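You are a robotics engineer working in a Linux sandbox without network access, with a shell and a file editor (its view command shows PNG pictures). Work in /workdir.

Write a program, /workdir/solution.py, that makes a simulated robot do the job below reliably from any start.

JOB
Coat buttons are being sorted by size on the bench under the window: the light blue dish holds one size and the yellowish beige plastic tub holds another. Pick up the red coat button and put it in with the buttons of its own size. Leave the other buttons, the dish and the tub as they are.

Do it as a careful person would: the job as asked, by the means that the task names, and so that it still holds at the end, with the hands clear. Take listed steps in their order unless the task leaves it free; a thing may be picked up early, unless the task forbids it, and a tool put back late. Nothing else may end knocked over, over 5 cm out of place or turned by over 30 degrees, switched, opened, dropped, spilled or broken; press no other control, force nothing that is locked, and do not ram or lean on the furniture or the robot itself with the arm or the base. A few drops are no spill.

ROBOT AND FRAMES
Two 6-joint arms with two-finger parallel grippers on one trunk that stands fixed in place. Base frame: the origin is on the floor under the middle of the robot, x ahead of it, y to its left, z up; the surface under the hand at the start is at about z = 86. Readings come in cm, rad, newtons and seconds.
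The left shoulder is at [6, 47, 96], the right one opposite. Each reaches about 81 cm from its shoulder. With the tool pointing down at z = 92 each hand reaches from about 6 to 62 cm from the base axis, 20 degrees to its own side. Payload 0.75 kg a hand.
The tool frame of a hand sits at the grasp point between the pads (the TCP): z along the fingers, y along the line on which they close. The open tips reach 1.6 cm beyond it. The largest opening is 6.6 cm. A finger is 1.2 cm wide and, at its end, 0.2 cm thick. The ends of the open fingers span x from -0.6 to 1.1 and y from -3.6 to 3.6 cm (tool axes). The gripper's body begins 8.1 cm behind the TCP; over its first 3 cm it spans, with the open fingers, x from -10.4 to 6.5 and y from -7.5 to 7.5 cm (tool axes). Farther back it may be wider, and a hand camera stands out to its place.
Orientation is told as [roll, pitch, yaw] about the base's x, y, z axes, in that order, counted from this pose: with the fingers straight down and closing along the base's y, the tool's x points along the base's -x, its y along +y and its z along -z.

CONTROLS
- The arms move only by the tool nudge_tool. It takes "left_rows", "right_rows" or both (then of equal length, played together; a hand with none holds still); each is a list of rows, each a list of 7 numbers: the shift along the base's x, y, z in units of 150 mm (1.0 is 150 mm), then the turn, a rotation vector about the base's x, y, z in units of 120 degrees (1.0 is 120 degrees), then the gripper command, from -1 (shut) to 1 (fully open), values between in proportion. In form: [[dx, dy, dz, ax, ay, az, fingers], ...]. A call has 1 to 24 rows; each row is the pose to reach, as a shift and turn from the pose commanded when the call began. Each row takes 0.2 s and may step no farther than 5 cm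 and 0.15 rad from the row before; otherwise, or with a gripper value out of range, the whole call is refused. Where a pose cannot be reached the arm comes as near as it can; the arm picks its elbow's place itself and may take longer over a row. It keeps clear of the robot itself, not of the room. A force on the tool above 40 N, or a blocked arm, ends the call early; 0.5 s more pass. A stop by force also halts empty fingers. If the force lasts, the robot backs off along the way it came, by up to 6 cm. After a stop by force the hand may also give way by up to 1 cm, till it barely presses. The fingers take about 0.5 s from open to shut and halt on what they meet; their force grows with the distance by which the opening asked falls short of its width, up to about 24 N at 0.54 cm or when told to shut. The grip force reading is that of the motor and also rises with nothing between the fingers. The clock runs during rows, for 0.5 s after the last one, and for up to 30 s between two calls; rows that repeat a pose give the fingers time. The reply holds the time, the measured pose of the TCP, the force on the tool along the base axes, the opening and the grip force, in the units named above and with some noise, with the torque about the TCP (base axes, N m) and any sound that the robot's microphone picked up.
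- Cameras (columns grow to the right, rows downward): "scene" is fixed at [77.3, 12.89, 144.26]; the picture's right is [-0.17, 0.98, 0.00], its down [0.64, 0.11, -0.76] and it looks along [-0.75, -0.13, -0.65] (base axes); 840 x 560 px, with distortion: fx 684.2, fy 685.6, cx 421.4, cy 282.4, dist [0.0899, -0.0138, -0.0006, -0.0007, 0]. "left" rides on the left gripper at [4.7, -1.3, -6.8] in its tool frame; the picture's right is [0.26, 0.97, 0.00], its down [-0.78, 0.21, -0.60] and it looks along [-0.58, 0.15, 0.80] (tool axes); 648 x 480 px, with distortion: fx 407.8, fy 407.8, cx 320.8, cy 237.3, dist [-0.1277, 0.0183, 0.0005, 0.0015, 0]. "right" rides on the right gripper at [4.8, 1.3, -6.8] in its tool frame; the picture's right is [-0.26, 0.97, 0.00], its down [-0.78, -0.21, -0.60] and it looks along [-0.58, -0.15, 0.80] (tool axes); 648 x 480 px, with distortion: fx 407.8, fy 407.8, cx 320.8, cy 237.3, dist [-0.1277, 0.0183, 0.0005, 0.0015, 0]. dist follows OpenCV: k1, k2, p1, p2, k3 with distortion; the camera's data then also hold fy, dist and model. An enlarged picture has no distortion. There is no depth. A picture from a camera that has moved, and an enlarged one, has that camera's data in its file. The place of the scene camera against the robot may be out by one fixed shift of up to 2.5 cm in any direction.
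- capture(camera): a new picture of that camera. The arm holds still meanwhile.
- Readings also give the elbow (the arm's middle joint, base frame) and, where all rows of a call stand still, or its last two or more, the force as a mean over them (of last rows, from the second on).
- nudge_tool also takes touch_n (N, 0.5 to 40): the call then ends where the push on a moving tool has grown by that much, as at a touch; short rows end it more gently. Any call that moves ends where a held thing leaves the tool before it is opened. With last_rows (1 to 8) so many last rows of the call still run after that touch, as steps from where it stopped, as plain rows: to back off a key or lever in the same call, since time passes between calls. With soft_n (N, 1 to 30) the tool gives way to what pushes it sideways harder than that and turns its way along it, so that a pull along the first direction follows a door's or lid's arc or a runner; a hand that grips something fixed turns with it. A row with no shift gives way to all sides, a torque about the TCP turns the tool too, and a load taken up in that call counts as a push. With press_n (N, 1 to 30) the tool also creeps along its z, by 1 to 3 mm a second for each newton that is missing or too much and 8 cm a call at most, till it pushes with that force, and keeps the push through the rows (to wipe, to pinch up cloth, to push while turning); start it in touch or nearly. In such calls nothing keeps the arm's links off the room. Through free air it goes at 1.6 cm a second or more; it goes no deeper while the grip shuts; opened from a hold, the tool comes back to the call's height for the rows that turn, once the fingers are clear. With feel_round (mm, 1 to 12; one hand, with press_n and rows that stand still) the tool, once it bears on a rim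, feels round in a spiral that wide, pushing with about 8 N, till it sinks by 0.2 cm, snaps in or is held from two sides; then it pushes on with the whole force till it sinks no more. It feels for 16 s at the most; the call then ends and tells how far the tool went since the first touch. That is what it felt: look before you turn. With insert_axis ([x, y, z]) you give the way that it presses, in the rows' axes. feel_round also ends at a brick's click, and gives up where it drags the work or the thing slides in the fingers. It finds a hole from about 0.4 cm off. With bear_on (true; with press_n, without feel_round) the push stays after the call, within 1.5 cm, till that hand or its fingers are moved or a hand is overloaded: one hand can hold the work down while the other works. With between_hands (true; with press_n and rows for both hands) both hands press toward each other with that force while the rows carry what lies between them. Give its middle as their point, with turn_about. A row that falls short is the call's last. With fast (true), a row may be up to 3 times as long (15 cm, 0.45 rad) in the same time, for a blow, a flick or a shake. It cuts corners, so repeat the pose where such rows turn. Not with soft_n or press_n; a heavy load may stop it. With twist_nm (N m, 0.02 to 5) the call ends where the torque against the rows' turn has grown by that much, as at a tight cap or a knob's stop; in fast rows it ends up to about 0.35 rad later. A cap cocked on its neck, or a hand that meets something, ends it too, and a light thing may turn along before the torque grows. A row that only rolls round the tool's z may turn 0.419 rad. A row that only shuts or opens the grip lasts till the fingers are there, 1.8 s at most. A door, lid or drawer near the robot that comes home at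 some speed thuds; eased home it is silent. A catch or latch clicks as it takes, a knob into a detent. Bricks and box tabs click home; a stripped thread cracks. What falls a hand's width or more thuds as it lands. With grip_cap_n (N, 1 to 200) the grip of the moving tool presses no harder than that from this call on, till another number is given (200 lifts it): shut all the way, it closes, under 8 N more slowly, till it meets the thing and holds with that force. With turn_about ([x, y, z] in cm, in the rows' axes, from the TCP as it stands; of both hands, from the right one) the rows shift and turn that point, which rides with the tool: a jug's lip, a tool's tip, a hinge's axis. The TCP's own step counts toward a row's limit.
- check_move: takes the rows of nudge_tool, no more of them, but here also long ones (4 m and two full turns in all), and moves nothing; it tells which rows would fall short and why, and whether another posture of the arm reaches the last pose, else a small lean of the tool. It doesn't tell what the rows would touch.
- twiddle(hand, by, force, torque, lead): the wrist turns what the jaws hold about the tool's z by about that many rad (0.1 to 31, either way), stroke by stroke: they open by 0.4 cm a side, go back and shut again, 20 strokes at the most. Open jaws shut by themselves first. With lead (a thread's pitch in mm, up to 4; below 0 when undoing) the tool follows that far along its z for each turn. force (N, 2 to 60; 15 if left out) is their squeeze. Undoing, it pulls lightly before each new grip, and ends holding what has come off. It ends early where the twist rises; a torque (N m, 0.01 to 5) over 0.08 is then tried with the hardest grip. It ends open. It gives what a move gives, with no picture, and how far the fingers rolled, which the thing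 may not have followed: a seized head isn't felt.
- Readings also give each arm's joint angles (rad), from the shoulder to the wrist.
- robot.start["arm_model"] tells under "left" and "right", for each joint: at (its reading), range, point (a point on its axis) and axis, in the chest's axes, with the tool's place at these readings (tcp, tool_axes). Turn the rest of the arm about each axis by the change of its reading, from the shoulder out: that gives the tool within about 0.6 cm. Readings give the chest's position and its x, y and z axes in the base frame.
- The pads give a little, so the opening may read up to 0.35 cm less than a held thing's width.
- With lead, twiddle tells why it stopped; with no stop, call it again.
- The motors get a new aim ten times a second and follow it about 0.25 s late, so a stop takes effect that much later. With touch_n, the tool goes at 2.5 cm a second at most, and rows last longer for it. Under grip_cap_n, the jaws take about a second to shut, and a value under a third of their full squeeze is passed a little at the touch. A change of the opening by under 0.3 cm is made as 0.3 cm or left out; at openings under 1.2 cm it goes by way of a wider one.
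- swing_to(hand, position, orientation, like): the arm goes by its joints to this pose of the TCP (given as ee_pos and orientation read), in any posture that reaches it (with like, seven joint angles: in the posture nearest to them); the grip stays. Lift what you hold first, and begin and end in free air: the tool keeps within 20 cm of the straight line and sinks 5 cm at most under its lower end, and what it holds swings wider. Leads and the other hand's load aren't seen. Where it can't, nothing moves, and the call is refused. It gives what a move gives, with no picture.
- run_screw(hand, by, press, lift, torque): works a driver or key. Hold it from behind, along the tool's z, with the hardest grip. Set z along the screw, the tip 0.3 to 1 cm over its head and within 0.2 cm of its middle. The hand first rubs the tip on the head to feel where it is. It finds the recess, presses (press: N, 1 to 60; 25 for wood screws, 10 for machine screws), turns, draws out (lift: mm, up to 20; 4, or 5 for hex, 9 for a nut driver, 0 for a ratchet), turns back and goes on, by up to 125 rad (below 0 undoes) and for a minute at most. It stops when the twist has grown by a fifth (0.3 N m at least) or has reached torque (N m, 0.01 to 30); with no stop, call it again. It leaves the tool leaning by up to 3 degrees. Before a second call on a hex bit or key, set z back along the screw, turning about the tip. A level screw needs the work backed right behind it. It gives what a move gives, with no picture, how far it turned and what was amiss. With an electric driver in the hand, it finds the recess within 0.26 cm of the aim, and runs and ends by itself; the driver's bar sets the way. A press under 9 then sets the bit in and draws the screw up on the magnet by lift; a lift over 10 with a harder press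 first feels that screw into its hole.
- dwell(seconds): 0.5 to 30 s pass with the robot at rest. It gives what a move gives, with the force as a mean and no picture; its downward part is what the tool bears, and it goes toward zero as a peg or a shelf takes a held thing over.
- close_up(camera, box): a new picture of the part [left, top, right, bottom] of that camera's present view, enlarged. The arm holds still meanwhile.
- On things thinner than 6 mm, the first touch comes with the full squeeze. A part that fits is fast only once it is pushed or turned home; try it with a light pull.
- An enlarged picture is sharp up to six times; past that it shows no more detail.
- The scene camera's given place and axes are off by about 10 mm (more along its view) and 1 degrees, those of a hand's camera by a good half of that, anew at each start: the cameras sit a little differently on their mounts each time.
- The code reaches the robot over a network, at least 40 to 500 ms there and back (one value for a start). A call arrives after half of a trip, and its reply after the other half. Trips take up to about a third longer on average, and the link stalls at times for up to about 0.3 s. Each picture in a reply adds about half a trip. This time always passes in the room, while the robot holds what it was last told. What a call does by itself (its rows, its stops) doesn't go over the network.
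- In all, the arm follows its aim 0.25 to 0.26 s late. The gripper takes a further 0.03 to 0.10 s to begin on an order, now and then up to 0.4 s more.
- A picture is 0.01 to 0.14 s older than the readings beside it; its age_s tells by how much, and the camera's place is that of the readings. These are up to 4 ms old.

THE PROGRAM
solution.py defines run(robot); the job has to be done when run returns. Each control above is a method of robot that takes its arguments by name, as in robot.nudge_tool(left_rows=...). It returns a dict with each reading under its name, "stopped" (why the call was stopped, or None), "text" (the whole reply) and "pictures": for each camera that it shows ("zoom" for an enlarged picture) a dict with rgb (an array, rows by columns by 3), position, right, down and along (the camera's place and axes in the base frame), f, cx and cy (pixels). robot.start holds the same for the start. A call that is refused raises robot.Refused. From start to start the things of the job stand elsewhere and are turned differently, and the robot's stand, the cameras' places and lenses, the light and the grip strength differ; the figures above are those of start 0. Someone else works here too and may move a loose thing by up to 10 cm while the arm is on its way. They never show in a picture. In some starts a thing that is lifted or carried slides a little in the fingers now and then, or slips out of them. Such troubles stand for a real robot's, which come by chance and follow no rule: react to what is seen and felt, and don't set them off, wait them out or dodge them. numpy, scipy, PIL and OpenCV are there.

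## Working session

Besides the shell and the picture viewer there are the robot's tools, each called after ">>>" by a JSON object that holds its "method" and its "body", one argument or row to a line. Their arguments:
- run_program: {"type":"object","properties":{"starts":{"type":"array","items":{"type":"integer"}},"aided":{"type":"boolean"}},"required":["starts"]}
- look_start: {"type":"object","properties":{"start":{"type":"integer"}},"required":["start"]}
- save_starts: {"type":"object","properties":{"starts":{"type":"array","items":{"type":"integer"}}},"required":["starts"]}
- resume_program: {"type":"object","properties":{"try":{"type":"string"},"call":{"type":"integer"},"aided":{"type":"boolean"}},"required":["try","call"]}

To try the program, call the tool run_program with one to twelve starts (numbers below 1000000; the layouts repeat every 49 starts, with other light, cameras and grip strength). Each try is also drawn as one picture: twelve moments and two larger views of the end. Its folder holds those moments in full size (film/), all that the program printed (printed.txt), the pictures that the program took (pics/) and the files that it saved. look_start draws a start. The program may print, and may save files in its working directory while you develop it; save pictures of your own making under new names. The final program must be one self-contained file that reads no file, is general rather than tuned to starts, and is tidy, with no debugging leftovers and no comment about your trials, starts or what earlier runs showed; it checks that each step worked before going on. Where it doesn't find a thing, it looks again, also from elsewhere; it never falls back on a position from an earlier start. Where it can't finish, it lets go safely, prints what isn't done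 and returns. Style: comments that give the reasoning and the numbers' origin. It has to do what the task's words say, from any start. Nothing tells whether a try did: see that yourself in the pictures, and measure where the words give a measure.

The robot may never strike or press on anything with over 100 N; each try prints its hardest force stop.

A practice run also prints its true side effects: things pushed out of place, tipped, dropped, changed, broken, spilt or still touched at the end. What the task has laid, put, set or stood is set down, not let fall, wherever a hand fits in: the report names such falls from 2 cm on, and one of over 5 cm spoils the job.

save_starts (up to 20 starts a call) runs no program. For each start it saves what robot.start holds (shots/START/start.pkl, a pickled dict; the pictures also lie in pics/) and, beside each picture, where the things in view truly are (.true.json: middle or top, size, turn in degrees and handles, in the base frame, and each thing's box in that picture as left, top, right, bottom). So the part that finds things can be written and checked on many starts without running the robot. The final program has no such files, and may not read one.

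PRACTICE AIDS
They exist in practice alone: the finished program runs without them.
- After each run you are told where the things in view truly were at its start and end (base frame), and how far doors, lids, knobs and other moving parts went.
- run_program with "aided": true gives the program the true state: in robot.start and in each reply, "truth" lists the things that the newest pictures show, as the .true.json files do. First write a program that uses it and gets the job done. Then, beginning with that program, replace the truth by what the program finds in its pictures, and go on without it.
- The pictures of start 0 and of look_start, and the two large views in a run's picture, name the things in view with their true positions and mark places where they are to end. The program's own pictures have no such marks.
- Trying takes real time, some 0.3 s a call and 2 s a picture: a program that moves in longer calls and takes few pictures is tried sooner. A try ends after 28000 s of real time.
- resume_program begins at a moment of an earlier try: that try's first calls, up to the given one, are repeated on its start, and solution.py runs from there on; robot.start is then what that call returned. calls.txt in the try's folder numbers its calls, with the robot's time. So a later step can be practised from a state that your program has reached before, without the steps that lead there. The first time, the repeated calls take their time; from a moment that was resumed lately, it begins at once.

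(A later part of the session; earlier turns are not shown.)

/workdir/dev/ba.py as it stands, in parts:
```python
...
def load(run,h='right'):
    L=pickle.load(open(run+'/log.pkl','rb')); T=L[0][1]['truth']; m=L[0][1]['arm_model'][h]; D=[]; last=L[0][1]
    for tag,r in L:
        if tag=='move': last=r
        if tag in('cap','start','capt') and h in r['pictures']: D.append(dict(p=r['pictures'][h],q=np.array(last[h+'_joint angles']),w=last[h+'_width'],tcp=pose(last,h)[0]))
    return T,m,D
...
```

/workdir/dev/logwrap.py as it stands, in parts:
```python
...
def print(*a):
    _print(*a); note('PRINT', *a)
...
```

```bash
cd /workdir && cat solution.py | sed -n 800,1170p
```

```text
    stances, cost, index = stances_at(arm, aims, np.radians(np.arange(28, 45, 2)))
    cost += (np.linalg.norm(aims[index, :2] - point, axis=1) / 3) ** 2
    sight = tool_pose(stances)[1] @ (TIP + [0.5, 0, 0] - arm.mount[0])
    stances[:, :3] += sight * (TRAVEL - BENCH) / sight[:, 2:]
    # Looking outward, toward the window, brings glare. This high up, only the tallest things are in the way.
    cost += ((stances[:, 4] - np.radians(28)) / np.radians(10)) ** 2 + crowding(world, arm, stances, berth=6.5)
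    # Some headings lie at the other end of the spin's range.
    cost += WHOLE_TURN * (abs(world.posture(arm, *tool_pose(stances))[:, 5] - arm.q[5]) > 1.5 * np.pi)
    return stances[cost.argmin()] if np.isfinite(cost.min()) else None


def plan_contact(world, arm, points, dislike, origin=None, end=0):
    """The best stance with the fingertips down at one of these points, and its cost (infinite if none).

    With `origin`, the hand comes carrying the button from that stance. With `end`, the spin has that sign.
    """
    stances, cost, index = stances_at(arm, points, np.radians(np.arange(16, 49, 2)))
    # The more upright the pads, the more of their edge meets a low rim; only reach calls for more lean.
    cost += dislike[index] + ((stances[:, 4] - np.radians(18)) / np.radians(8)) ** 2
    q = world.posture(arm, *tool_pose(stances))
    if origin is not None:      # the spin's other end is a whole turn of the hand away
        end = world.posture(arm, *tool_pose(origin))[5]
    able = arm.allows(q) & (q[:, 5] * end >= 0)
    order = np.flatnonzero(able)[np.argsort(cost[able])]
    best = stances[0], np.inf
    for first in range(0, len(order), 1000):        # the likeliest first: penalties only add to the cost
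        batch, total = stances[order[first:first + 1000]], cost[order[first:first + 1000]]
        if total[0] >= best[1]:
            break
        way = [batch, raised(batch, HOVER)]
        if origin is not None:
            way += [raised(origin + part * (batch - origin), 4.0) for part in (1 / 3, 2 / 3)]
        total += 1.5 * np.max([crowding(world, arm, stage) for stage in way], axis=0)
        total += tightness(world, batch, carrying=origin is not None)
        if total.min() < best[1]:
            best = batch[total.argmin()], total.min()
    return best


def plan_place(world, arm, tray, origin):
    """Where to lay the button in a tray: on free floor, as near the middle as reach allows.

    At the very end of its reach the leaning hand doesn't fit down past the rim, and stops a little above
    the floor. Laying the button on another is the last resort.
    """
    spots = np.array(list(itertools.product(np.arange(-5, 5.1, 0.5), np.arange(-3, 3.1, 0.5), [0.0, 0.6, 1.2])))
    dislike = (spots[:, :2] ** 2).sum(axis=1) / 4 + 20 * spots[:, 2]
    for x, y, diameter in world.others[tray]:
        dislike += 30 * (np.linalg.norm(spots[:, :2] - [x, y], axis=1) < (diameter + world["size"][0]) / 2 + 0.4)
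    return plan_contact(world, arm, placed(spots + UP * FLOOR, world[tray]), dislike, origin)


def plan_set_down(world, arm, taker, origin):
    """Where to lay the button on open bench, in easy reach of the arm that is to take it from there."""
    spots = PLAN[::4, ::4].reshape(-1, 3) + UP * BENCH
    room = np.minimum(distance_to((world.bare <= 0) | ~world.on_bench(), spots), world.tray_room(spots))
    # At 66 cm from its shoulder an arm needs no more than the lean it likes best.
    dislike = (np.maximum(np.linalg.norm((spots - taker.shoulder)[:, :2], axis=1) - 66, 0) ** 2
               + np.maximum(7 - room, 0) ** 2 + np.linalg.norm(spots - origin[:3], axis=1) / 5)
    dislike[room < 3.5] = np.inf        # the button's radius and the fingers beside it
    best = np.argsort(dislike)[:20]
    return plan_contact(world, arm, spots[best], dislike[best], origin)


def plan_delivery(world, arm, other, tray, origin):
    """Where to lay the button, and the cost: in the tray, or else where the other arm can take it on."""
    direct = plan_place(world, arm, tray, origin)
    if direct[1] < HANDOVER:
        return direct
    stance, cost = plan_set_down(world, arm, other, origin)
    taking, more = plan_contact(world, other, stance[None, :3], np.zeros(1))
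    relay = stance, cost + HANDOVER + more + plan_place(world, other, tray, taking)[1]
    return min(direct, relay, key=lambda plan: plan[1])


def plan_job(world, arm, other, tray):
    """Which arm is to pick the button up, and in what stance: the best for that and the delivery together."""
    point = np.array([[*world["red"], world.level(world["red"])]])
    picks = [(taker, helper, *plan_contact(world, taker, point, np.array([extra]), end=end))
             for taker, helper, extra in [(arm, other, 0.0), (other, arm, CHANGE)] for end in (-1, 1)]
    best, least = (None, None), np.inf
    for taker, helper, stance, cost in sorted(picks, key=lambda pick: pick[3]):
        if cost < least:        # else no delivery can make up for it
            cost += plan_delivery(world, taker, helper, tray, stance)[1]
        if cost < least:
            best, least = (taker, stance), cost
    return best


# ---------------------------------------------------------------------------------------------
# The job

class Job:
    # Points to look at in a search: views about 40 cm wide that tile the bench, from the middle outward.
    SEARCH = [(48, -12), (64, -10), (46, 8), (32, -12), (62, 10), (58, -32), (38, -32), (30, 10)]

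    def __init__(self, robot):
        self.robot, self.world = robot, World()
        self.arms = {hand: Arm(robot, hand) for hand in HANDS}
        self.arm = self.arms["right"]       # the one at work
        self.taken = None                   # the stance in which it took the button
        for hand, arm in self.arms.items():
            self.world.fit_fingers(View(robot.start["pictures"][hand]), arm)

    @property
    def other(self):
        return next(arm for arm in self.arms.values() if arm is not self.arm)

    # Moving

    def stance(self):
        tcp, axes = self.world.tool(self.arm)
        return np.r_[tcp + axes @ TIP, np.arctan2(axes[1, 0], axes[0, 0]), np.arcsin(axes[2, 0])]

    def posture(self, stance):
        return self.world.posture(self.arm, *tool_pose(stance))

    def go(self, stance, within=0.5, step=2.5):
        """Move the fingertips in a straight line, slowly if they hold the button."""
        now = self.stance()
        count = int(np.linalg.norm(stance[:3] - now[:3]) / 5) + 1
        path = self.posture(np.linspace(now, stance, count + 1)[1:])
        self.arm.follow(list(path), min(step, 1.25) if self.arm.holding else step)
        self.arm.settle(path[-1], within)

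    def rise(self, height=HOVER, within=1.5):
        """Lift the fingertips to this height above the bench, if they are lower."""
        if self.stance()[2] < BENCH + 1.5:
            self.arm.dip(-2.2)
        now = self.stance()
        if now[2] < BENCH + height - within:
            self.go(raised(now, BENCH + height - now[2]), within)

    def travel(self, stance):
        """Swing by the joints to a stance well above the bench."""
        self.rise(TRAVEL - BENCH - 6)       # the rest of the height is gained on the way
        if self.arm.turned_out:
            self.fold(self.arm)
        now, q = self.arm.q, self.posture(stance)
        path = [q]
        if abs(q[5] - now[5]) > 1:
            # A long spin sweeps the housing round, so it is done first, with the arm drawn in as at the start.
            tucked = np.r_[now[0], min(now[1], 0.3), max(now[2], self.arm.BENT), now[3:]]
            path = [tucked, np.r_[tucked[:5], q[5]], q]
        self.arm.follow(path)
        self.arm.settle(q, 1.5)

    def fold(self, arm):
        """Lift a hand a little and fold its arm away, over the robot's own stand."""
        tcp, axes = arm.chain(arm.q)[2:]
        folded = np.array([-1.75 * arm.side, -0.3, 1.7, 0, 1.75, arm.q[5]])
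        way = [arm.solve(tcp + [-1.5, 0, 3], axes)]
        if arm.turned_out:
            # It has to swing past whatever stands ahead of its shoulder. With the hand drawn in to 12 cm,
            # the housing, 10.4 cm long, stays short of the bench.
            way = [np.array([waist, -0.75, 2.0, 0, 1.9, arm.q[5]]) for waist in (arm.q[0], -1.2 * arm.side)]
        if abs(arm.q - folded).max() > 0.3:
            arm.follow([*way, folded])
            arm.settle(folded, 3.0)

    def touch(self, level, near):
        """Lower the fingertips onto what is under them, and tell how far above this level that is.

        The force readings are mostly friction, so the touch is told by the hand no longer following:
        three steps left undone press with about 7 N. Unless it has followed before and the level is
        `near`, that may still be the shoulder sticking, and three more are tried.
        """
        heights = [self.stance()[2] - level]
        for _ in range(18):
            self.arm.dip(0.2)
            heights.append(self.stance()[2] - level)
            steps = 3 if heights[-1] < min(near, heights[0] - 0.15) else 6
            if len(heights) > steps and heights[-1 - steps] - heights[-1] < 0.12:
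                return heights[-1]
        raise Setback("the fingertips met nothing")

    # Looking

    def look(self):
        view = View(self.robot.capture(camera=self.arm.hand)["pictures"][self.arm.hand])
        self.world.learn(view, self.arm)
        return view

    def look_at(self, point):
        """A picture of this point from above, or from where the hand is if it can't get there."""
        stance = plan_view(self.world, self.arm, point)
        if stance is not None:
            self.travel(stance)
        return self.look()

    def views_of(self, name):
        """Pictures from right above a thing, wherever it is now: each from elsewhere, while more are wanted."""
        world, search, searched = self.world, iter(self.SEARCH), []
        misses = 0 if name in world.known else 2
        for shift in [(0, 0), (-4, 3), (4, -3)] * 5:
            if misses < 2:
                point = world[name][:2] + shift
            else:
                point = world.glimpses.pop(name, (0, None))[1]
                # A glimpse of a place that has been searched already was of something else.
                if point is None or any(np.linalg.norm(point - other) < 3 for other in searched):
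                    point = next(search, None)
                if point is None:
                    return
                searched.append(point)
            view = self.look_at(point)
            misses = 0 if name in view.fitted else misses + 1
            if misses == 0 and np.linalg.norm(world[name][:2] - point) < 7:
                yield view

    def find(self, name):
        view = next(self.views_of(name), None)
        if view is None:
            raise Impasse(f"the {'red button' if name == 'red' else name} is nowhere to be seen")
        return view

    def choose_tray(self):
        """Measure all the buttons, and name the tray that holds the red one's size."""
        for tray in TRAYS:
            any(self.world.others[tray] for _ in self.views_of(tray))
        discs = next(filter(None, (view.red_discs() for view in self.views_of("red"))), None)
        if not discs:
            raise Impasse("the red button is nowhere to be seen")
        size = discs[0][1]
        sizes = {tray: np.median(found, axis=0)[2]
                 for tray, found in self.world.others.items() if found}
        print(f"The red button is {size:.1f} cm across;", ", ".join(f"{d:.1f} cm in the {t}" for t, d in sizes.items()))
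        misfit = {tray: abs(np.log(diameter / size)) for tray, diameter in sizes.items()}
        tray = min(misfit, key=misfit.get, default=None)
        # A pixel is 3 % of a button. With one tray unseen, the other has to match by itself, to 3 pixels.
        if tray is None or misfit[tray] > (0.15 if len(misfit) == 2 else 0.09):
            raise Impasse("no buttons of the red one's size were found")
        return tray

    # Handling

    def choose_grasp(self, tray):
        """Put to work the arm that does best, and give the stance in which it is to take the button."""
        for _ in range(3):
            arm, stance = plan_job(self.world, self.arm, self.other, tray)
            if arm is None:
                break
            if arm is self.arm:
                return stance
            self.fold(self.arm)
            self.arm = arm
            # Its errors are learnt from the tray's outline, seen in the middle and then at the side.
            self.look_at(self.world[tray][:2])
            self.find("red")
        raise Setback(f"neither hand can take the red button to the {tray}")

    def pick(self, stance):
        world, arm = self.world, self.arm

        def aim_anew(allowance=0):
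            before = world["red"].copy()
            if "red" not in self.look().fitted or np.linalg.norm(world["red"] - before) > 1.5:
                raise Setback("the red button is no longer where it was")
            stance[:2] = world["red"] + allowance

        self.travel(raised(stance, HOVER))
        aim_anew()
        arm.set_grip(world["size"][0] + PLAY)
        self.go(raised(stance, 5.0))
        aim_anew()
        drift = np.zeros(2)     # to allow for: how the fingertips wander as they touch down
        for _ in range(4):
            self.go(raised(stance, 1.5), within=0.3)
            aim_anew(drift)
            self.go(raised(stance, 0.6), within=0.12, step=0.5)
            height = self.touch(stance[2], near=0.3)
            aim_anew()
            miss = (stance - self.stance())[:2]
            ahead, left = miss @ about(2, stance[3])[:2, :2]
            # The pads' low corners span 1 cm at the rim's height, and the rim has to meet them in the middle.
            # The height is known to 0.3 cm.
            if -0.2 < ahead < 0.35 and abs(left) < PLAY / 2 - 0.15 and height < 0.55:
                break
            drift += miss / 2
        else:
            raise Setback("the fingertips did not come down beside the button")
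        self.taken = stance
        arm.set_grip(0)
        # The pads give by up to 0.35 cm.
        if not -0.55 < arm.width - world["size"][0] < 0.4:
            raise Setback("the fingers missed the button")

    def carry(self, stance):
        """Take the button to above this stance, no higher than the rims on the way call for."""
        world, way = self.world, np.linspace(self.stance(), stance, 20)
        rims = [TRAYS[name][2] for name in world.known & set(TRAYS) if world.beyond(name, way).min() < 6]
        # The arm may sag by a centimetre. The button tilts as the hand's lean changes, which lowers its edge.
        tilt = abs(way[:, 4] - self.taken[4]).max()
        height = max(rims, default=1.0) + 1.2 + world["size"][0] / 2 * np.sin(tilt)
        self.rise(height, within=0.3)
        self.go(raised(stance, BENCH + height - stance[2]), within=0.8)

    def deliver(self, tray):
        """Carry the button to the tray, or within the other arm's reach, and lay it down."""
        world = self.world
        for _ in range(3):
            stance, cost = plan_delivery(world, self.arm, self.other, tray, self.stance())
            if not np.isfinite(cost):
                raise Setback(f"there is no way into the {tray}")
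            before = world[tray].copy()
            self.carry(stance)
            if tray not in self.look().fitted and world.tray_at(stance):
                raise Setback(f"the {tray} is no longer where it was")
            # A turn of 0.2 rad moves the tray's buttons as far as a shift of 1 cm.
            if np.linalg.norm((world[tray] - before) * [1, 1, 5]) < 1.0:
                stance[:2] += (world[tray] - before)[:2]
                return self.lay(stance)
        raise Setback(f"the {tray} does not stay where it was seen")

    def lay(self, stance):
        """Lower the button till it lies, or as far as the hand fits in, and only then let it go."""
        level = self.world.level(stance)
        self.go(raised(stance, max(level + 0.7 - stance[2], 0)), within=0.25, step=0.8)
        if stance[2] < level + 0.1:
            self.touch(level, near=0.5)
        if self.stance()[2] > level + 1.7:      # the height is known to 0.3 cm, and 2 cm would be a fall
            raise Setback("the hand came down on something")
        self.world["red"][:] = self.stance()[:2]
        self.arm.set_grip(self.arm.width + RELEASE)

    def back_off(self):
        """Put the button back where it was taken from, if it is held, and draw the open hand back.

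        Looking round is left to an empty hand: from that height, a button that slipped could be lost.
        """
        now = self.stance()
        if self.arm.holding and now[2] > self.world.level(now) + THICK:
            self.carry(self.taken)
            self.lay(self.taken)
        elif self.arm.grip == 0:        # shut on the button where it lies, or on nothing
            self.arm.set_grip(self.arm.width + RELEASE)
        self.rise()
        if self.arm.grip < OPEN:
            self.arm.set_grip(OPEN)

    def run(self):
        tray = None
        for _ in range(10):
            try:
                self.back_off()
                self.fold(self.other)
                if tray is None:
                    tray = self.choose_tray()
                elif tray not in self.find("red").fitted:
                    self.find(tray)
                if self.world.tray_at(self.world["red"]) == tray:
                    return print(f"The red button lies in the {tray}.")
                self.pick(self.choose_grasp(tray))
                self.deliver(tray)
            except Setback as setback:
                print(f"Trying again: {setback}.")
                self.world.leeway += 0.25       # so that a tight plan that has failed is not simply repeated
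        raise Impasse("too many attempts failed")


def run(robot):
    job = Job(robot)
    try:
        job.run()
    except (Impasse, Setback, robot.Refused) as reason:
        print(f"Not done: the red button is not with its own size, as {reason}.")
        try:
            job.back_off()
        except (Setback, robot.Refused) as reason:
            print(f"The hand could not draw back: {reason}.")
```

```bash
cd /workdir && ls -t runs | head -14; for d in $(ls -t runs | head -12); do echo "== $d"; cat runs/$d/printed.txt | tail -8; done
```

```text
033_start137
033_start92
033_start141
033_start88
033_start96
033_start97
033_start87
033_start143
033_start86
033_start94
032_start43
032_start48
032_start39
032_start38
== 033_start137
The red button is 2.9 cm across; 2.8 cm in the dish, 2.0 cm in the tub
The red button lies in the dish.
== 033_start92
The red button is 2.9 cm across; 2.9 cm in the dish, 2.0 cm in the tub
The red button lies in the dish.
== 033_start141
The red button is 2.9 cm across; 2.9 cm in the dish, 2.0 cm in the tub
The red button lies in the dish.
== 033_start88
The red button is 2.9 cm across; 2.9 cm in the dish, 2.1 cm in the tub
The red button lies in the dish.
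== 033_start96
The red button is 3.0 cm across; 2.9 cm in the dish, 2.1 cm in the tub
The red button lies in the dish.
== 033_start97
The red button is 2.9 cm across; 2.9 cm in the dish, 2.1 cm in the tub
The red button lies in the dish.
== 033_start87
The red button is 2.9 cm across; 2.9 cm in the dish, 2.1 cm in the tub
The red button lies in the dish.
== 033_start143
The red button is 2.9 cm across; 2.9 cm in the dish, 2.1 cm in the tub
The red button lies in the dish.
== 033_start86
The red button is 3.0 cm across; 3.0 cm in the dish, 2.2 cm in the tub
The red button lies in the dish.
== 033_start94
The red button is 2.9 cm across; 2.9 cm in the dish, 2.1 cm in the tub
The red button lies in the dish.
== 032_start43
The red button is 2.9 cm across; 2.9 cm in the dish, 2.1 cm in the tub
Trying again: the button has slipped from between the fingers.
The red button lies in the dish.
== 032_start48
The red button is 3.0 cm across; 2.9 cm in the dish, 2.1 cm in the tub
The red button lies in the dish.
```

```bash
cd /workdir && ls runs/033_start88; cut -c1-220 runs/033_start88/calls.txt | sed -n 1,140p; cat dev/build.sh; cat dev/final.sh
```

```text
calls.txt
film
film.png
pics
printed.txt
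solution.py
1 4.9 s nudge_tool
2 7.7 s nudge_tool
3 12.3 s nudge_tool
4 16.8 s nudge_tool
5 17.8 s nudge_tool
6 19.0 s nudge_tool
7 20.2 s nudge_tool
8 20.2 s capture
9 22.2 s nudge_tool
10 22.3 s capture
11 25.4 s nudge_tool
12 26.5 s nudge_tool
13 26.6 s capture
14 30.1 s nudge_tool
15 30.2 s capture
16 36.6 s nudge_tool
17 38.0 s nudge_tool
18 39.2 s nudge_tool
19 43.8 s nudge_tool
20 48.4 s nudge_tool
21 49.6 s nudge_tool
22 50.7 s nudge_tool
23 50.8 s capture
24 52.7 s nudge_tool
25 52.8 s capture
26 56.6 s nudge_tool
27 56.7 s capture
28 60.3 s nudge_tool
29 61.9 s nudge_tool
30 62.0 s capture
31 63.6 s nudge_tool
32 64.8 s nudge_tool
33 66.0 s nudge_tool
34 67.2 s nudge_tool
35 68.3 s nudge_tool
36 69.6 s nudge_tool
37 69.7 s capture
38 72.3 s nudge_tool
39 73.5 s nudge_tool
40 74.7 s nudge_tool
41 75.9 s nudge_tool
42 77.0 s nudge_tool
43 78.2 s nudge_tool
44 78.3 s capture
45 81.8 s nudge_tool
46 84.7 s nudge_tool
47 86.1 s nudge_tool
48 87.2 s nudge_tool
49 89.6 s nudge_tool
50 89.7 s capture
51 92.4 s nudge_tool
52 93.5 s nudge_tool
53 94.7 s nudge_tool
54 95.9 s nudge_tool
55 97.1 s nudge_tool
56 98.3 s nudge_tool
57 101.1 s nudge_tool
58 103.0 s nudge_tool
59 105.0 s nudge_tool
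60 107.8 s nudge_tool
61 109.4 s nudge_tool
62 110.8 s nudge_tool
63 110.9 s capture
64 118.4 s nudge_tool
65 119.3 s nudge_tool
66 120.5 s nudge_tool
67 121.7 s nudge_tool
68 126.3 s nudge_tool
69 127.9 s nudge_tool
70 129.1 s nudge_tool
71 130.2 s nudge_tool
72 130.3 s capture
73 132.7 s nudge_tool
74 132.7 s capture
75 137.8 s nudge_tool
76 137.8 s capture
77 141.5 s nudge_tool
78 143.1 s nudge_tool
79 143.1 s capture
80 144.8 s nudge_tool
81 146.0 s nudge_tool
82 146.1 s capture
83 147.7 s nudge_tool
84 148.9 s nudge_tool
85 150.1 s nudge_tool
86 151.2 s nudge_tool
87 152.4 s nudge_tool
88 153.6 s nudge_tool
89 153.7 s capture
90 157.2 s nudge_tool
91 159.4 s nudge_tool
92 161.0 s nudge_tool
93 162.2 s nudge_tool
94 166.2 s nudge_tool
95 167.3 s nudge_tool
96 167.4 s capture
97 169.4 s nudge_tool
98 170.6 s nudge_tool
99 171.8 s nudge_tool
100 172.9 s nudge_tool
101 174.1 s nudge_tool
102 175.3 s nudge_tool
103 176.5 s nudge_tool
104 177.7 s nudge_tool
105 178.8 s nudge_tool
106 181.6 s nudge_tool
107 183.8 s nudge_tool
108 185.8 s nudge_tool
109 186.9 s nudge_tool
110 189.7 s nudge_tool
111 191.3 s nudge_tool
112 192.6 s nudge_tool
113 193.6 s nudge_tool
114 195.0 s nudge_tool
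115 196.2 s nudge_tool
116 196.3 s capture
cd /workdir; cat src/[a-z]_*.py dev/logwrap.py > solution.py; python3 -c "import ast;ast.parse(open('solution.py').read())"
cd /workdir; cat src/[a-z]_*.py | grep -v -E '^\s*note\(|^\s*self\.report = ' > solution.py; python3 -c "import ast;ast.parse(open('solution.py').read())"
```

```bash
cd /workdir && cat dev/logwrap.py && bash dev/build.sh && md5sum solution.py
```

```text
# ---- development only: log every call
_run = run
_out = []
def note(*a):
    _out.append(' '.join(np.array2string(np.asarray(x, float), precision=2, suppress_small=True, max_line_width=200) if isinstance(x, (np.ndarray, float)) or (isinstance(x, list) and x and isinstance(x[0], float)) else str(x) for x in a))
_fit = World.fit
def _f(s, v, a, n, *k):
    s.report = None; ok = _fit(s, v, a, n, *k)
    _fits.append(f"{n[:3]}{'+' if ok else '-'}" + ('%d/%.2f/%.0f' % s.report[1:] if s.report else '')); return ok
_fits = []; World.fit = _f
_learn = World.learn
def _l(s, v, a):
    _fits.clear(); _learn(s, v, a); note('   fits', a.hand, ' '.join(_fits))
World.learn = _l
_print = print
def print(*a):
    _print(*a); note('PRINT', *a)
def run(robot):
    import pickle
    log = [('start', {}, robot.start)]
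    class Wrap:
        start = robot.start; Refused = robot.Refused
        def __getattr__(s, name):
            def call(**kw):
                r = getattr(robot, name)(**kw); log.append((name, kw, r))
                if name == 'capture': note('   call', len(log) - 1)
                return r
            return call
    try: _run(Wrap())
    finally:
        pickle.dump(log, open('log.pkl', 'wb')); open('out.txt', 'w').write('\n'.join(_out) + '\n')
704012f02e1d2d221abbc61c47f6d884  solution.py
```

>>> {"method": "run_program", "body": {
  "starts": [88]
}}

```text
start 88: the program ran to its end; ended at 207 s after 125 calls; force stops 3, the hardest at 40 N; side effects: none; picture: runs/034_start88/film.png
truly, at the start (base frame, cm): coat button middle [55.9, 5.1, 86.2], turned -41.0 degrees; capsule dish top [62.7, -5.0, 86.3], turned 0.0 degrees; photo booth turntable dial middle [30.5, 69.0, 89.1], turned to 0.0 degrees (shut 0.0, open 90.0); photo booth light switch middle [31.1, 61.5, 89.1], turned to -7.0 degrees (shut -7.0, open 7.0); photo booth middle [53.3, 55.0, 107.6], turned -90.0 degrees; photo booth turntable middle [55.0, 55.0, 89.9], turned to -0.0 degrees (shut 0.0, open 360.0); coat button middle [58.7, -5.0, 86.6], turned 0.0 degrees; coat button middle [58.7, -29.0, 86.6], turned 0.0 degrees; capsule dish middle [62.7, -5.0, 87.5], turned 0.0 degrees; peg tub middle [62.7, -29.0, 88.5], turned 0.0 degrees; coat button middle [66.7, -5.0, 86.6], turned 0.0 degrees; coat button middle [66.7, -29.0, 86.6], turned 0.0 degrees; camera shutter button middle [63.7, 13.0, 103.6], slid to -0.0 (shut 0.0, open 0.2)
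truly, at the end (base frame, cm): coat button middle [62.8, -5.0, 86.6], turned -61.0 degrees; capsule dish top [62.6, -5.0, 86.3], turned 1.0 degrees; coat button middle [58.6, -4.9, 86.6], turned 0.0 degrees; capsule dish middle [62.6, -5.0, 87.5], turned 1.0 degrees; camera shutter button middle [63.7, 13.0, 103.6], slid to -0.0 (shut 0.0, open 0.2); coat button middle [66.6, -4.9, 86.6], turned 1.0 degrees; peg tub middle [62.7, -29.0, 88.5], turned 0.0 degrees; coat button middle [58.7, -29.0, 86.6], turned 0.0 degrees; camera power switch middle [71.2, 13.0, 103.9], turned to -7.0 degrees (shut -7.0, open 7.0); camera middle [67.7, 12.0, 94.6], turned -180.0 degrees; coat button middle [66.7, -29.0, 86.6], turned 0.0 degrees; succulent middle [86.0, -27.0, 115.5], turned 0.0 degrees; camera lens cap middle [68.0, 19.4, 99.2], turned to 0.0 degrees (shut 0.0, open 110.0)
truly, parts that move: photo booth turntable dial turns from 0 (shut) to 90 (open) degrees: 0 at the start, 0 to 0 on the way, 0 at the end; photo booth light switch turns from -7 (shut) to 7 (open) degrees: -7 at the start, -7 to -7 on the way, -7 at the end; photo booth turntable turns from 0 (shut) to 360 (open) degrees: -0 at the start, -0 to -0 on the way, -0 at the end; camera shutter button slides from 0 (shut) to 2 (open) mm: -0 at the start, -0 to -0 on the way, -0 at the end; camera power switch turns from -7 (shut) to 7 (open) degrees: -7 at the start, -7 to -7 on the way, -7 at the end; camera lens cap turns from 0 (shut) to 110 (open) degrees: 0 at the start, 0 to 0 on the way, 0 at the end; shoe dryer lid turns from 0 (shut) to 80 (open) degrees: -0 at the start, -0 to -0 on the way, -0 at the end
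The red button is 2.9 cm across; 2.9 cm in the dish, 2.1 cm in the tub
The red button lies in the dish.
```

```bash
cd /workdir && bash dev/final.sh && md5sum solution.py && cat > /tmp/stops88.py <<'EOF'
import pickle, numpy as np
np.set_printoptions(precision=2, suppress=True, linewidth=200)
log = pickle.load(open('/workdir/runs/034_start88/log.pkl','rb'))
for i,(n,kw,r) in enumerate(log):
    if n=='nudge_tool' and r.get('stopped'):
        hand = 'left' if 'left_rows' in kw else 'right'
        for j in range(i-2,i+3):
            n2,kw2,r2=log[j]
            if n2!='nudge_tool': print(j,n2); continue
            h='left' if 'left_rows' in kw2 else 'right'
            print(j,h,len(kw2[h+'_rows']),'t',r2['time_s'],'pos',r2[h+'_ee_pos'],'F',r2[h+'_force'],'M',r2[h+'_moment'],'q',np.array(r2[h+'_joint angles']),'elbow',r2[h+'_elbow'],'|',r2['stopped'])
        print(r['text'][:900]); print()
EOF
python3 /tmp/stops88.py
```

```text
5b953ca952f3cf032e6382fc50b00ca3  solution.py
116 right 7 t 195.3 pos [62.23, -5.69, 88.07] F [-1.6, -1.0, -7.2] M [0.13, -0.3, 0.07] q [ 0.67  1.05  0.    0.56 -0.15  0.97 -2.85] elbow [28.7, -29.01, 105.68] | None
117 right 7 t 197.3 pos [59.57, -6.81, 99.27] F [10.3, 7.6, -4.4] M [0.02, 0.1, 0.03] q [ 0.68  0.85  0.    0.57 -0.14  1.15 -2.87] elbow [26.5, -30.3, 111.32] | None
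118 right 8 t 198.3 pos [59.57, -6.76, 99.8] F [-9.7, -8.2, -4.3] M [0.16, -0.35, 0.04] q [ 0.68  0.84  0.    0.57 -0.14  1.14 -2.87] elbow [26.38, -30.41, 111.6] | stopped in row 1 (right hand): the force on the tool passed its limit at 40 N (the readings are from after the stop); the commanded pose is now the measured one
119 right 8 t 200.5 pos [59.57, -6.76, 99.82] F [-10.1, -6.0, -3.8] M [0.09, -0.29, 0.04] q [ 0.68  0.84  0.    0.57 -0.14  1.14 -2.87] elbow [26.38, -30.41, 111.6] | None
120 right 5 t 202.1 pos [57.39, -7.72, 104.9] F [-1.2, -1.2, -10.0] M [0.26, -0.21, 0.02] q [ 0.7   0.77  0.    0.52 -0.15  1.29 -2.87] elbow [25.3, -30.81, 113.41] | None
time_s: 198.3
left_ee_pos: [1.18, 21.58, 111.5]
left_orientation: [-0.003, -0.01, 1.752]
left_force: [-0.1, 0.2, -0.6]
left_mean force: [0.61, 1.33, 0.02]
left_moment: [0.01, 0.0, 0.01]
left_width: 6.6
left_grasp_force: 0.0
left_joint angles: [1.758, -0.311, 0.0, 1.71, 0.0, 1.752, -2.773]
left_elbow: [6.6, 50.4, 126.39]
right_ee_pos: [59.57, -6.76, 99.8]
right_orientation: [-0.019, 0.6, -2.721]
right_force: [-9.7, -8.2, -4.3]
right_mean force: [19.14, 14.93, 0.38]
right_moment: [0.16, -0.35, 0.04]
right_width: 6.6
right_grasp_force: 0.0
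right_joint angles: [0.682, 0.841, 0.0, 0.572, -0.14, 1.141, -2.868]
right_elbow: [26.38, -30.41, 111.6]
right joints allow a turn about the tool's z of: [5.934, -0.175]
chest position: [0.0, -0.0, 95.99]
chest axes: [[1.0, 0.0, 0.0], [0.0, 1.0, 0.0], [0.0, 0.0, 1.0]]
stops so far: 1, the hardest at 40 N
stopped in row 1 (right hand): the force on the too

119 right 8 t 200.5 pos [59.57, -6.76, 99.82] F [-10.1, -6.0, -3.8] M [0.09, -0.29, 0.04] q [ 0.68  0.84  0.    0.57 -0.14  1.14 -2.87] elbow [26.38, -30.41, 111.6] | None
120 right 5 t 202.1 pos [57.39, -7.72, 104.9] F [-1.2, -1.2, -10.0] M [0.26, -0.21, 0.02] q [ 0.7   0.77  0.    0.52 -0.15  1.29 -2.87] elbow [25.3, -30.81, 113.41] | None
121 right 3 t 203.4 pos [57.07, -7.92, 106.83] F [-21.0, -17.8, -11.5] M [0.17, -0.35, 0.01] q [ 0.7   0.73  0.    0.53 -0.15  1.28 -2.87] elbow [24.8, -31.22, 114.31] | stopped in row 3 (right hand): the force on the tool passed its limit at 40 N (the readings are from after the stop); the commanded pose is now the measured one
122 right 4 t 204.4 pos [57.08, -9.11, 107.24] F [-24.2, -20.4, -13.3] M [0.08, -0.28, -0.03] q [ 0.69  0.67  0.    0.64 -0.18  1.23 -2.84] elbow [24.01, -32.1, 115.81] | stopped in row 3 (right hand): the force on the tool passed its limit at 40 N (the readings are from after the stop); the commanded pose is now the measured one
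123 right 4 t 205.8 pos [56.2, -12.22, 110.56] F [25.4, 21.0, 11.5] M [-0.14, 0.35, -0.05] q [ 0.68  0.49  0.    0.87 -0.25  1.11 -2.76] elbow [21.12, -34.81, 119.6] | None
time_s: 203.4
left_ee_pos: [1.18, 21.58, 111.49]
left_orientation: [-0.003, -0.01, 1.754]
left_force: [-0.7, 0.3, -0.9]
left_moment: [0.0, 0.0, -0.02]
left_width: 6.6
left_grasp_force: 0.1
left_joint angles: [1.758, -0.311, 0.0, 1.71, 0.0, 1.752, -2.773]
left_elbow: [6.6, 50.4, 126.39]
right_ee_pos: [57.07, -7.92, 106.83]
right_orientation: [-0.014, 0.609, -2.721]
right_force: [-21.0, -17.8, -11.5]
right_moment: [0.17, -0.35, 0.01]
right_width: 6.6
right_grasp_force: 0.1
right_joint angles: [0.698, 0.735, 0.0, 0.534, -0.148, 1.281, -2.871]
right_elbow: [24.8, -31.22, 114.31]
right joints allow a turn about the tool's z of: [5.934, -0.175]
chest position: [0.0, -0.0, 95.99]
chest axes: [[1.0, 0.0, 0.0], [0.0, 1.0, 0.0], [0.0, 0.0, 1.0]]
stops so far: 2, the hardest at 40 N
stopped in row 3 (right hand): the force on the tool passed its limit at 40 N (the readings are from after the stop);

120 right 5 t 202.1 pos [57.39, -7.72, 104.9] F [-1.2, -1.2, -10.0] M [0.26, -0.21, 0.02] q [ 0.7   0.77  0.    0.52 -0.15  1.29 -2.87] elbow [25.3, -30.81, 113.41] | None
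121 right 3 t 203.4 pos [57.07, -7.92, 106.83] F [-21.0, -17.8, -11.5] M [0.17, -0.35, 0.01] q [ 0.7   0.73  0.    0.53 -0.15  1.28 -2.87] elbow [24.8, -31.22, 114.31] | stopped in row 3 (right hand): the force on the tool passed its limit at 40 N (the readings are from after the stop); the commanded pose is now the measured one
122 right 4 t 204.4 pos [57.08, -9.11, 107.24] F [-24.2, -20.4, -13.3] M [0.08, -0.28, -0.03] q [ 0.69  0.67  0.    0.64 -0.18  1.23 -2.84] elbow [24.01, -32.1, 115.81] | stopped in row 3 (right hand): the force on the tool passed its limit at 40 N (the readings are from after the stop); the commanded pose is now the measured one
123 right 4 t 205.8 pos [56.2, -12.22, 110.56] F [25.4, 21.0, 11.5] M [-0.14, 0.35, -0.05] q [ 0.68  0.49  0.    0.87 -0.25  1.11 -2.76] elbow [21.12, -34.81, 119.6] | None
124 right 3 t 207.0 pos [56.18, -13.04, 112.15] F [24.9, 20.1, 12.1] M [-0.26, 0.3, -0.05] q [ 0.67  0.46  0.    0.89 -0.25  1.1  -2.76] elbow [20.59, -35.49, 120.3] | None
time_s: 204.4
left_ee_pos: [1.18, 21.58, 111.49]
left_orientation: [-0.003, -0.01, 1.752]
left_force: [0.9, 1.0, -0.6]
left_moment: [0.03, -0.03, 0.0]
left_width: 6.6
left_grasp_force: 0.0
left_joint angles: [1.758, -0.311, 0.0, 1.71, 0.0, 1.752, -2.773]
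left_elbow: [6.6, 50.4, 126.39]
right_ee_pos: [57.08, -9.11, 107.24]
right_orientation: [-0.002, 0.623, -2.747]
right_force: [-24.2, -20.4, -13.3]
right_moment: [0.08, -0.28, -0.03]
right_width: 6.6
right_grasp_force: 0.1
right_joint angles: [0.691, 0.672, 0.0, 0.641, -0.18, 1.232, -2.838]
right_elbow: [24.01, -32.1, 115.81]
right joints allow a turn about the tool's z of: [5.76, -0.175]
chest position: [0.0, -0.0, 95.99]
chest axes: [[1.0, -0.0001, 0.0], [0.0001, 1.0, 0.0], [0.0, 0.0, 1.0]]
stops so far: 3, the hardest at 40 N
stopped in row 3 (right hand): the force on the tool passed its limit at 40 N (the readings are from after the 
```

```bash
cd /workdir && md5sum solution.py && python3 - <<'EOF'
import os, random, re
used = {int(m.group(1)) for d in os.listdir('runs') if (m := re.search(r'start(\d+)', d))} | {int(d) for d in os.listdir('shots') if d.isdigit()}
s = []
while len(s) < 10:
    k = random.randrange(1000, 1000000)
    if k not in used and k % 49 not in [j % 49 for j in s]: s.append(k)
print(s, [k % 49 for k in s])
EOF
```

```text
5b953ca952f3cf032e6382fc50b00ca3  solution.py
[53509, 702060, 892918, 85362, 863104, 96537, 508254, 451221, 440639, 225941] [1, 37, 40, 4, 18, 7, 26, 29, 31, 2]
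```

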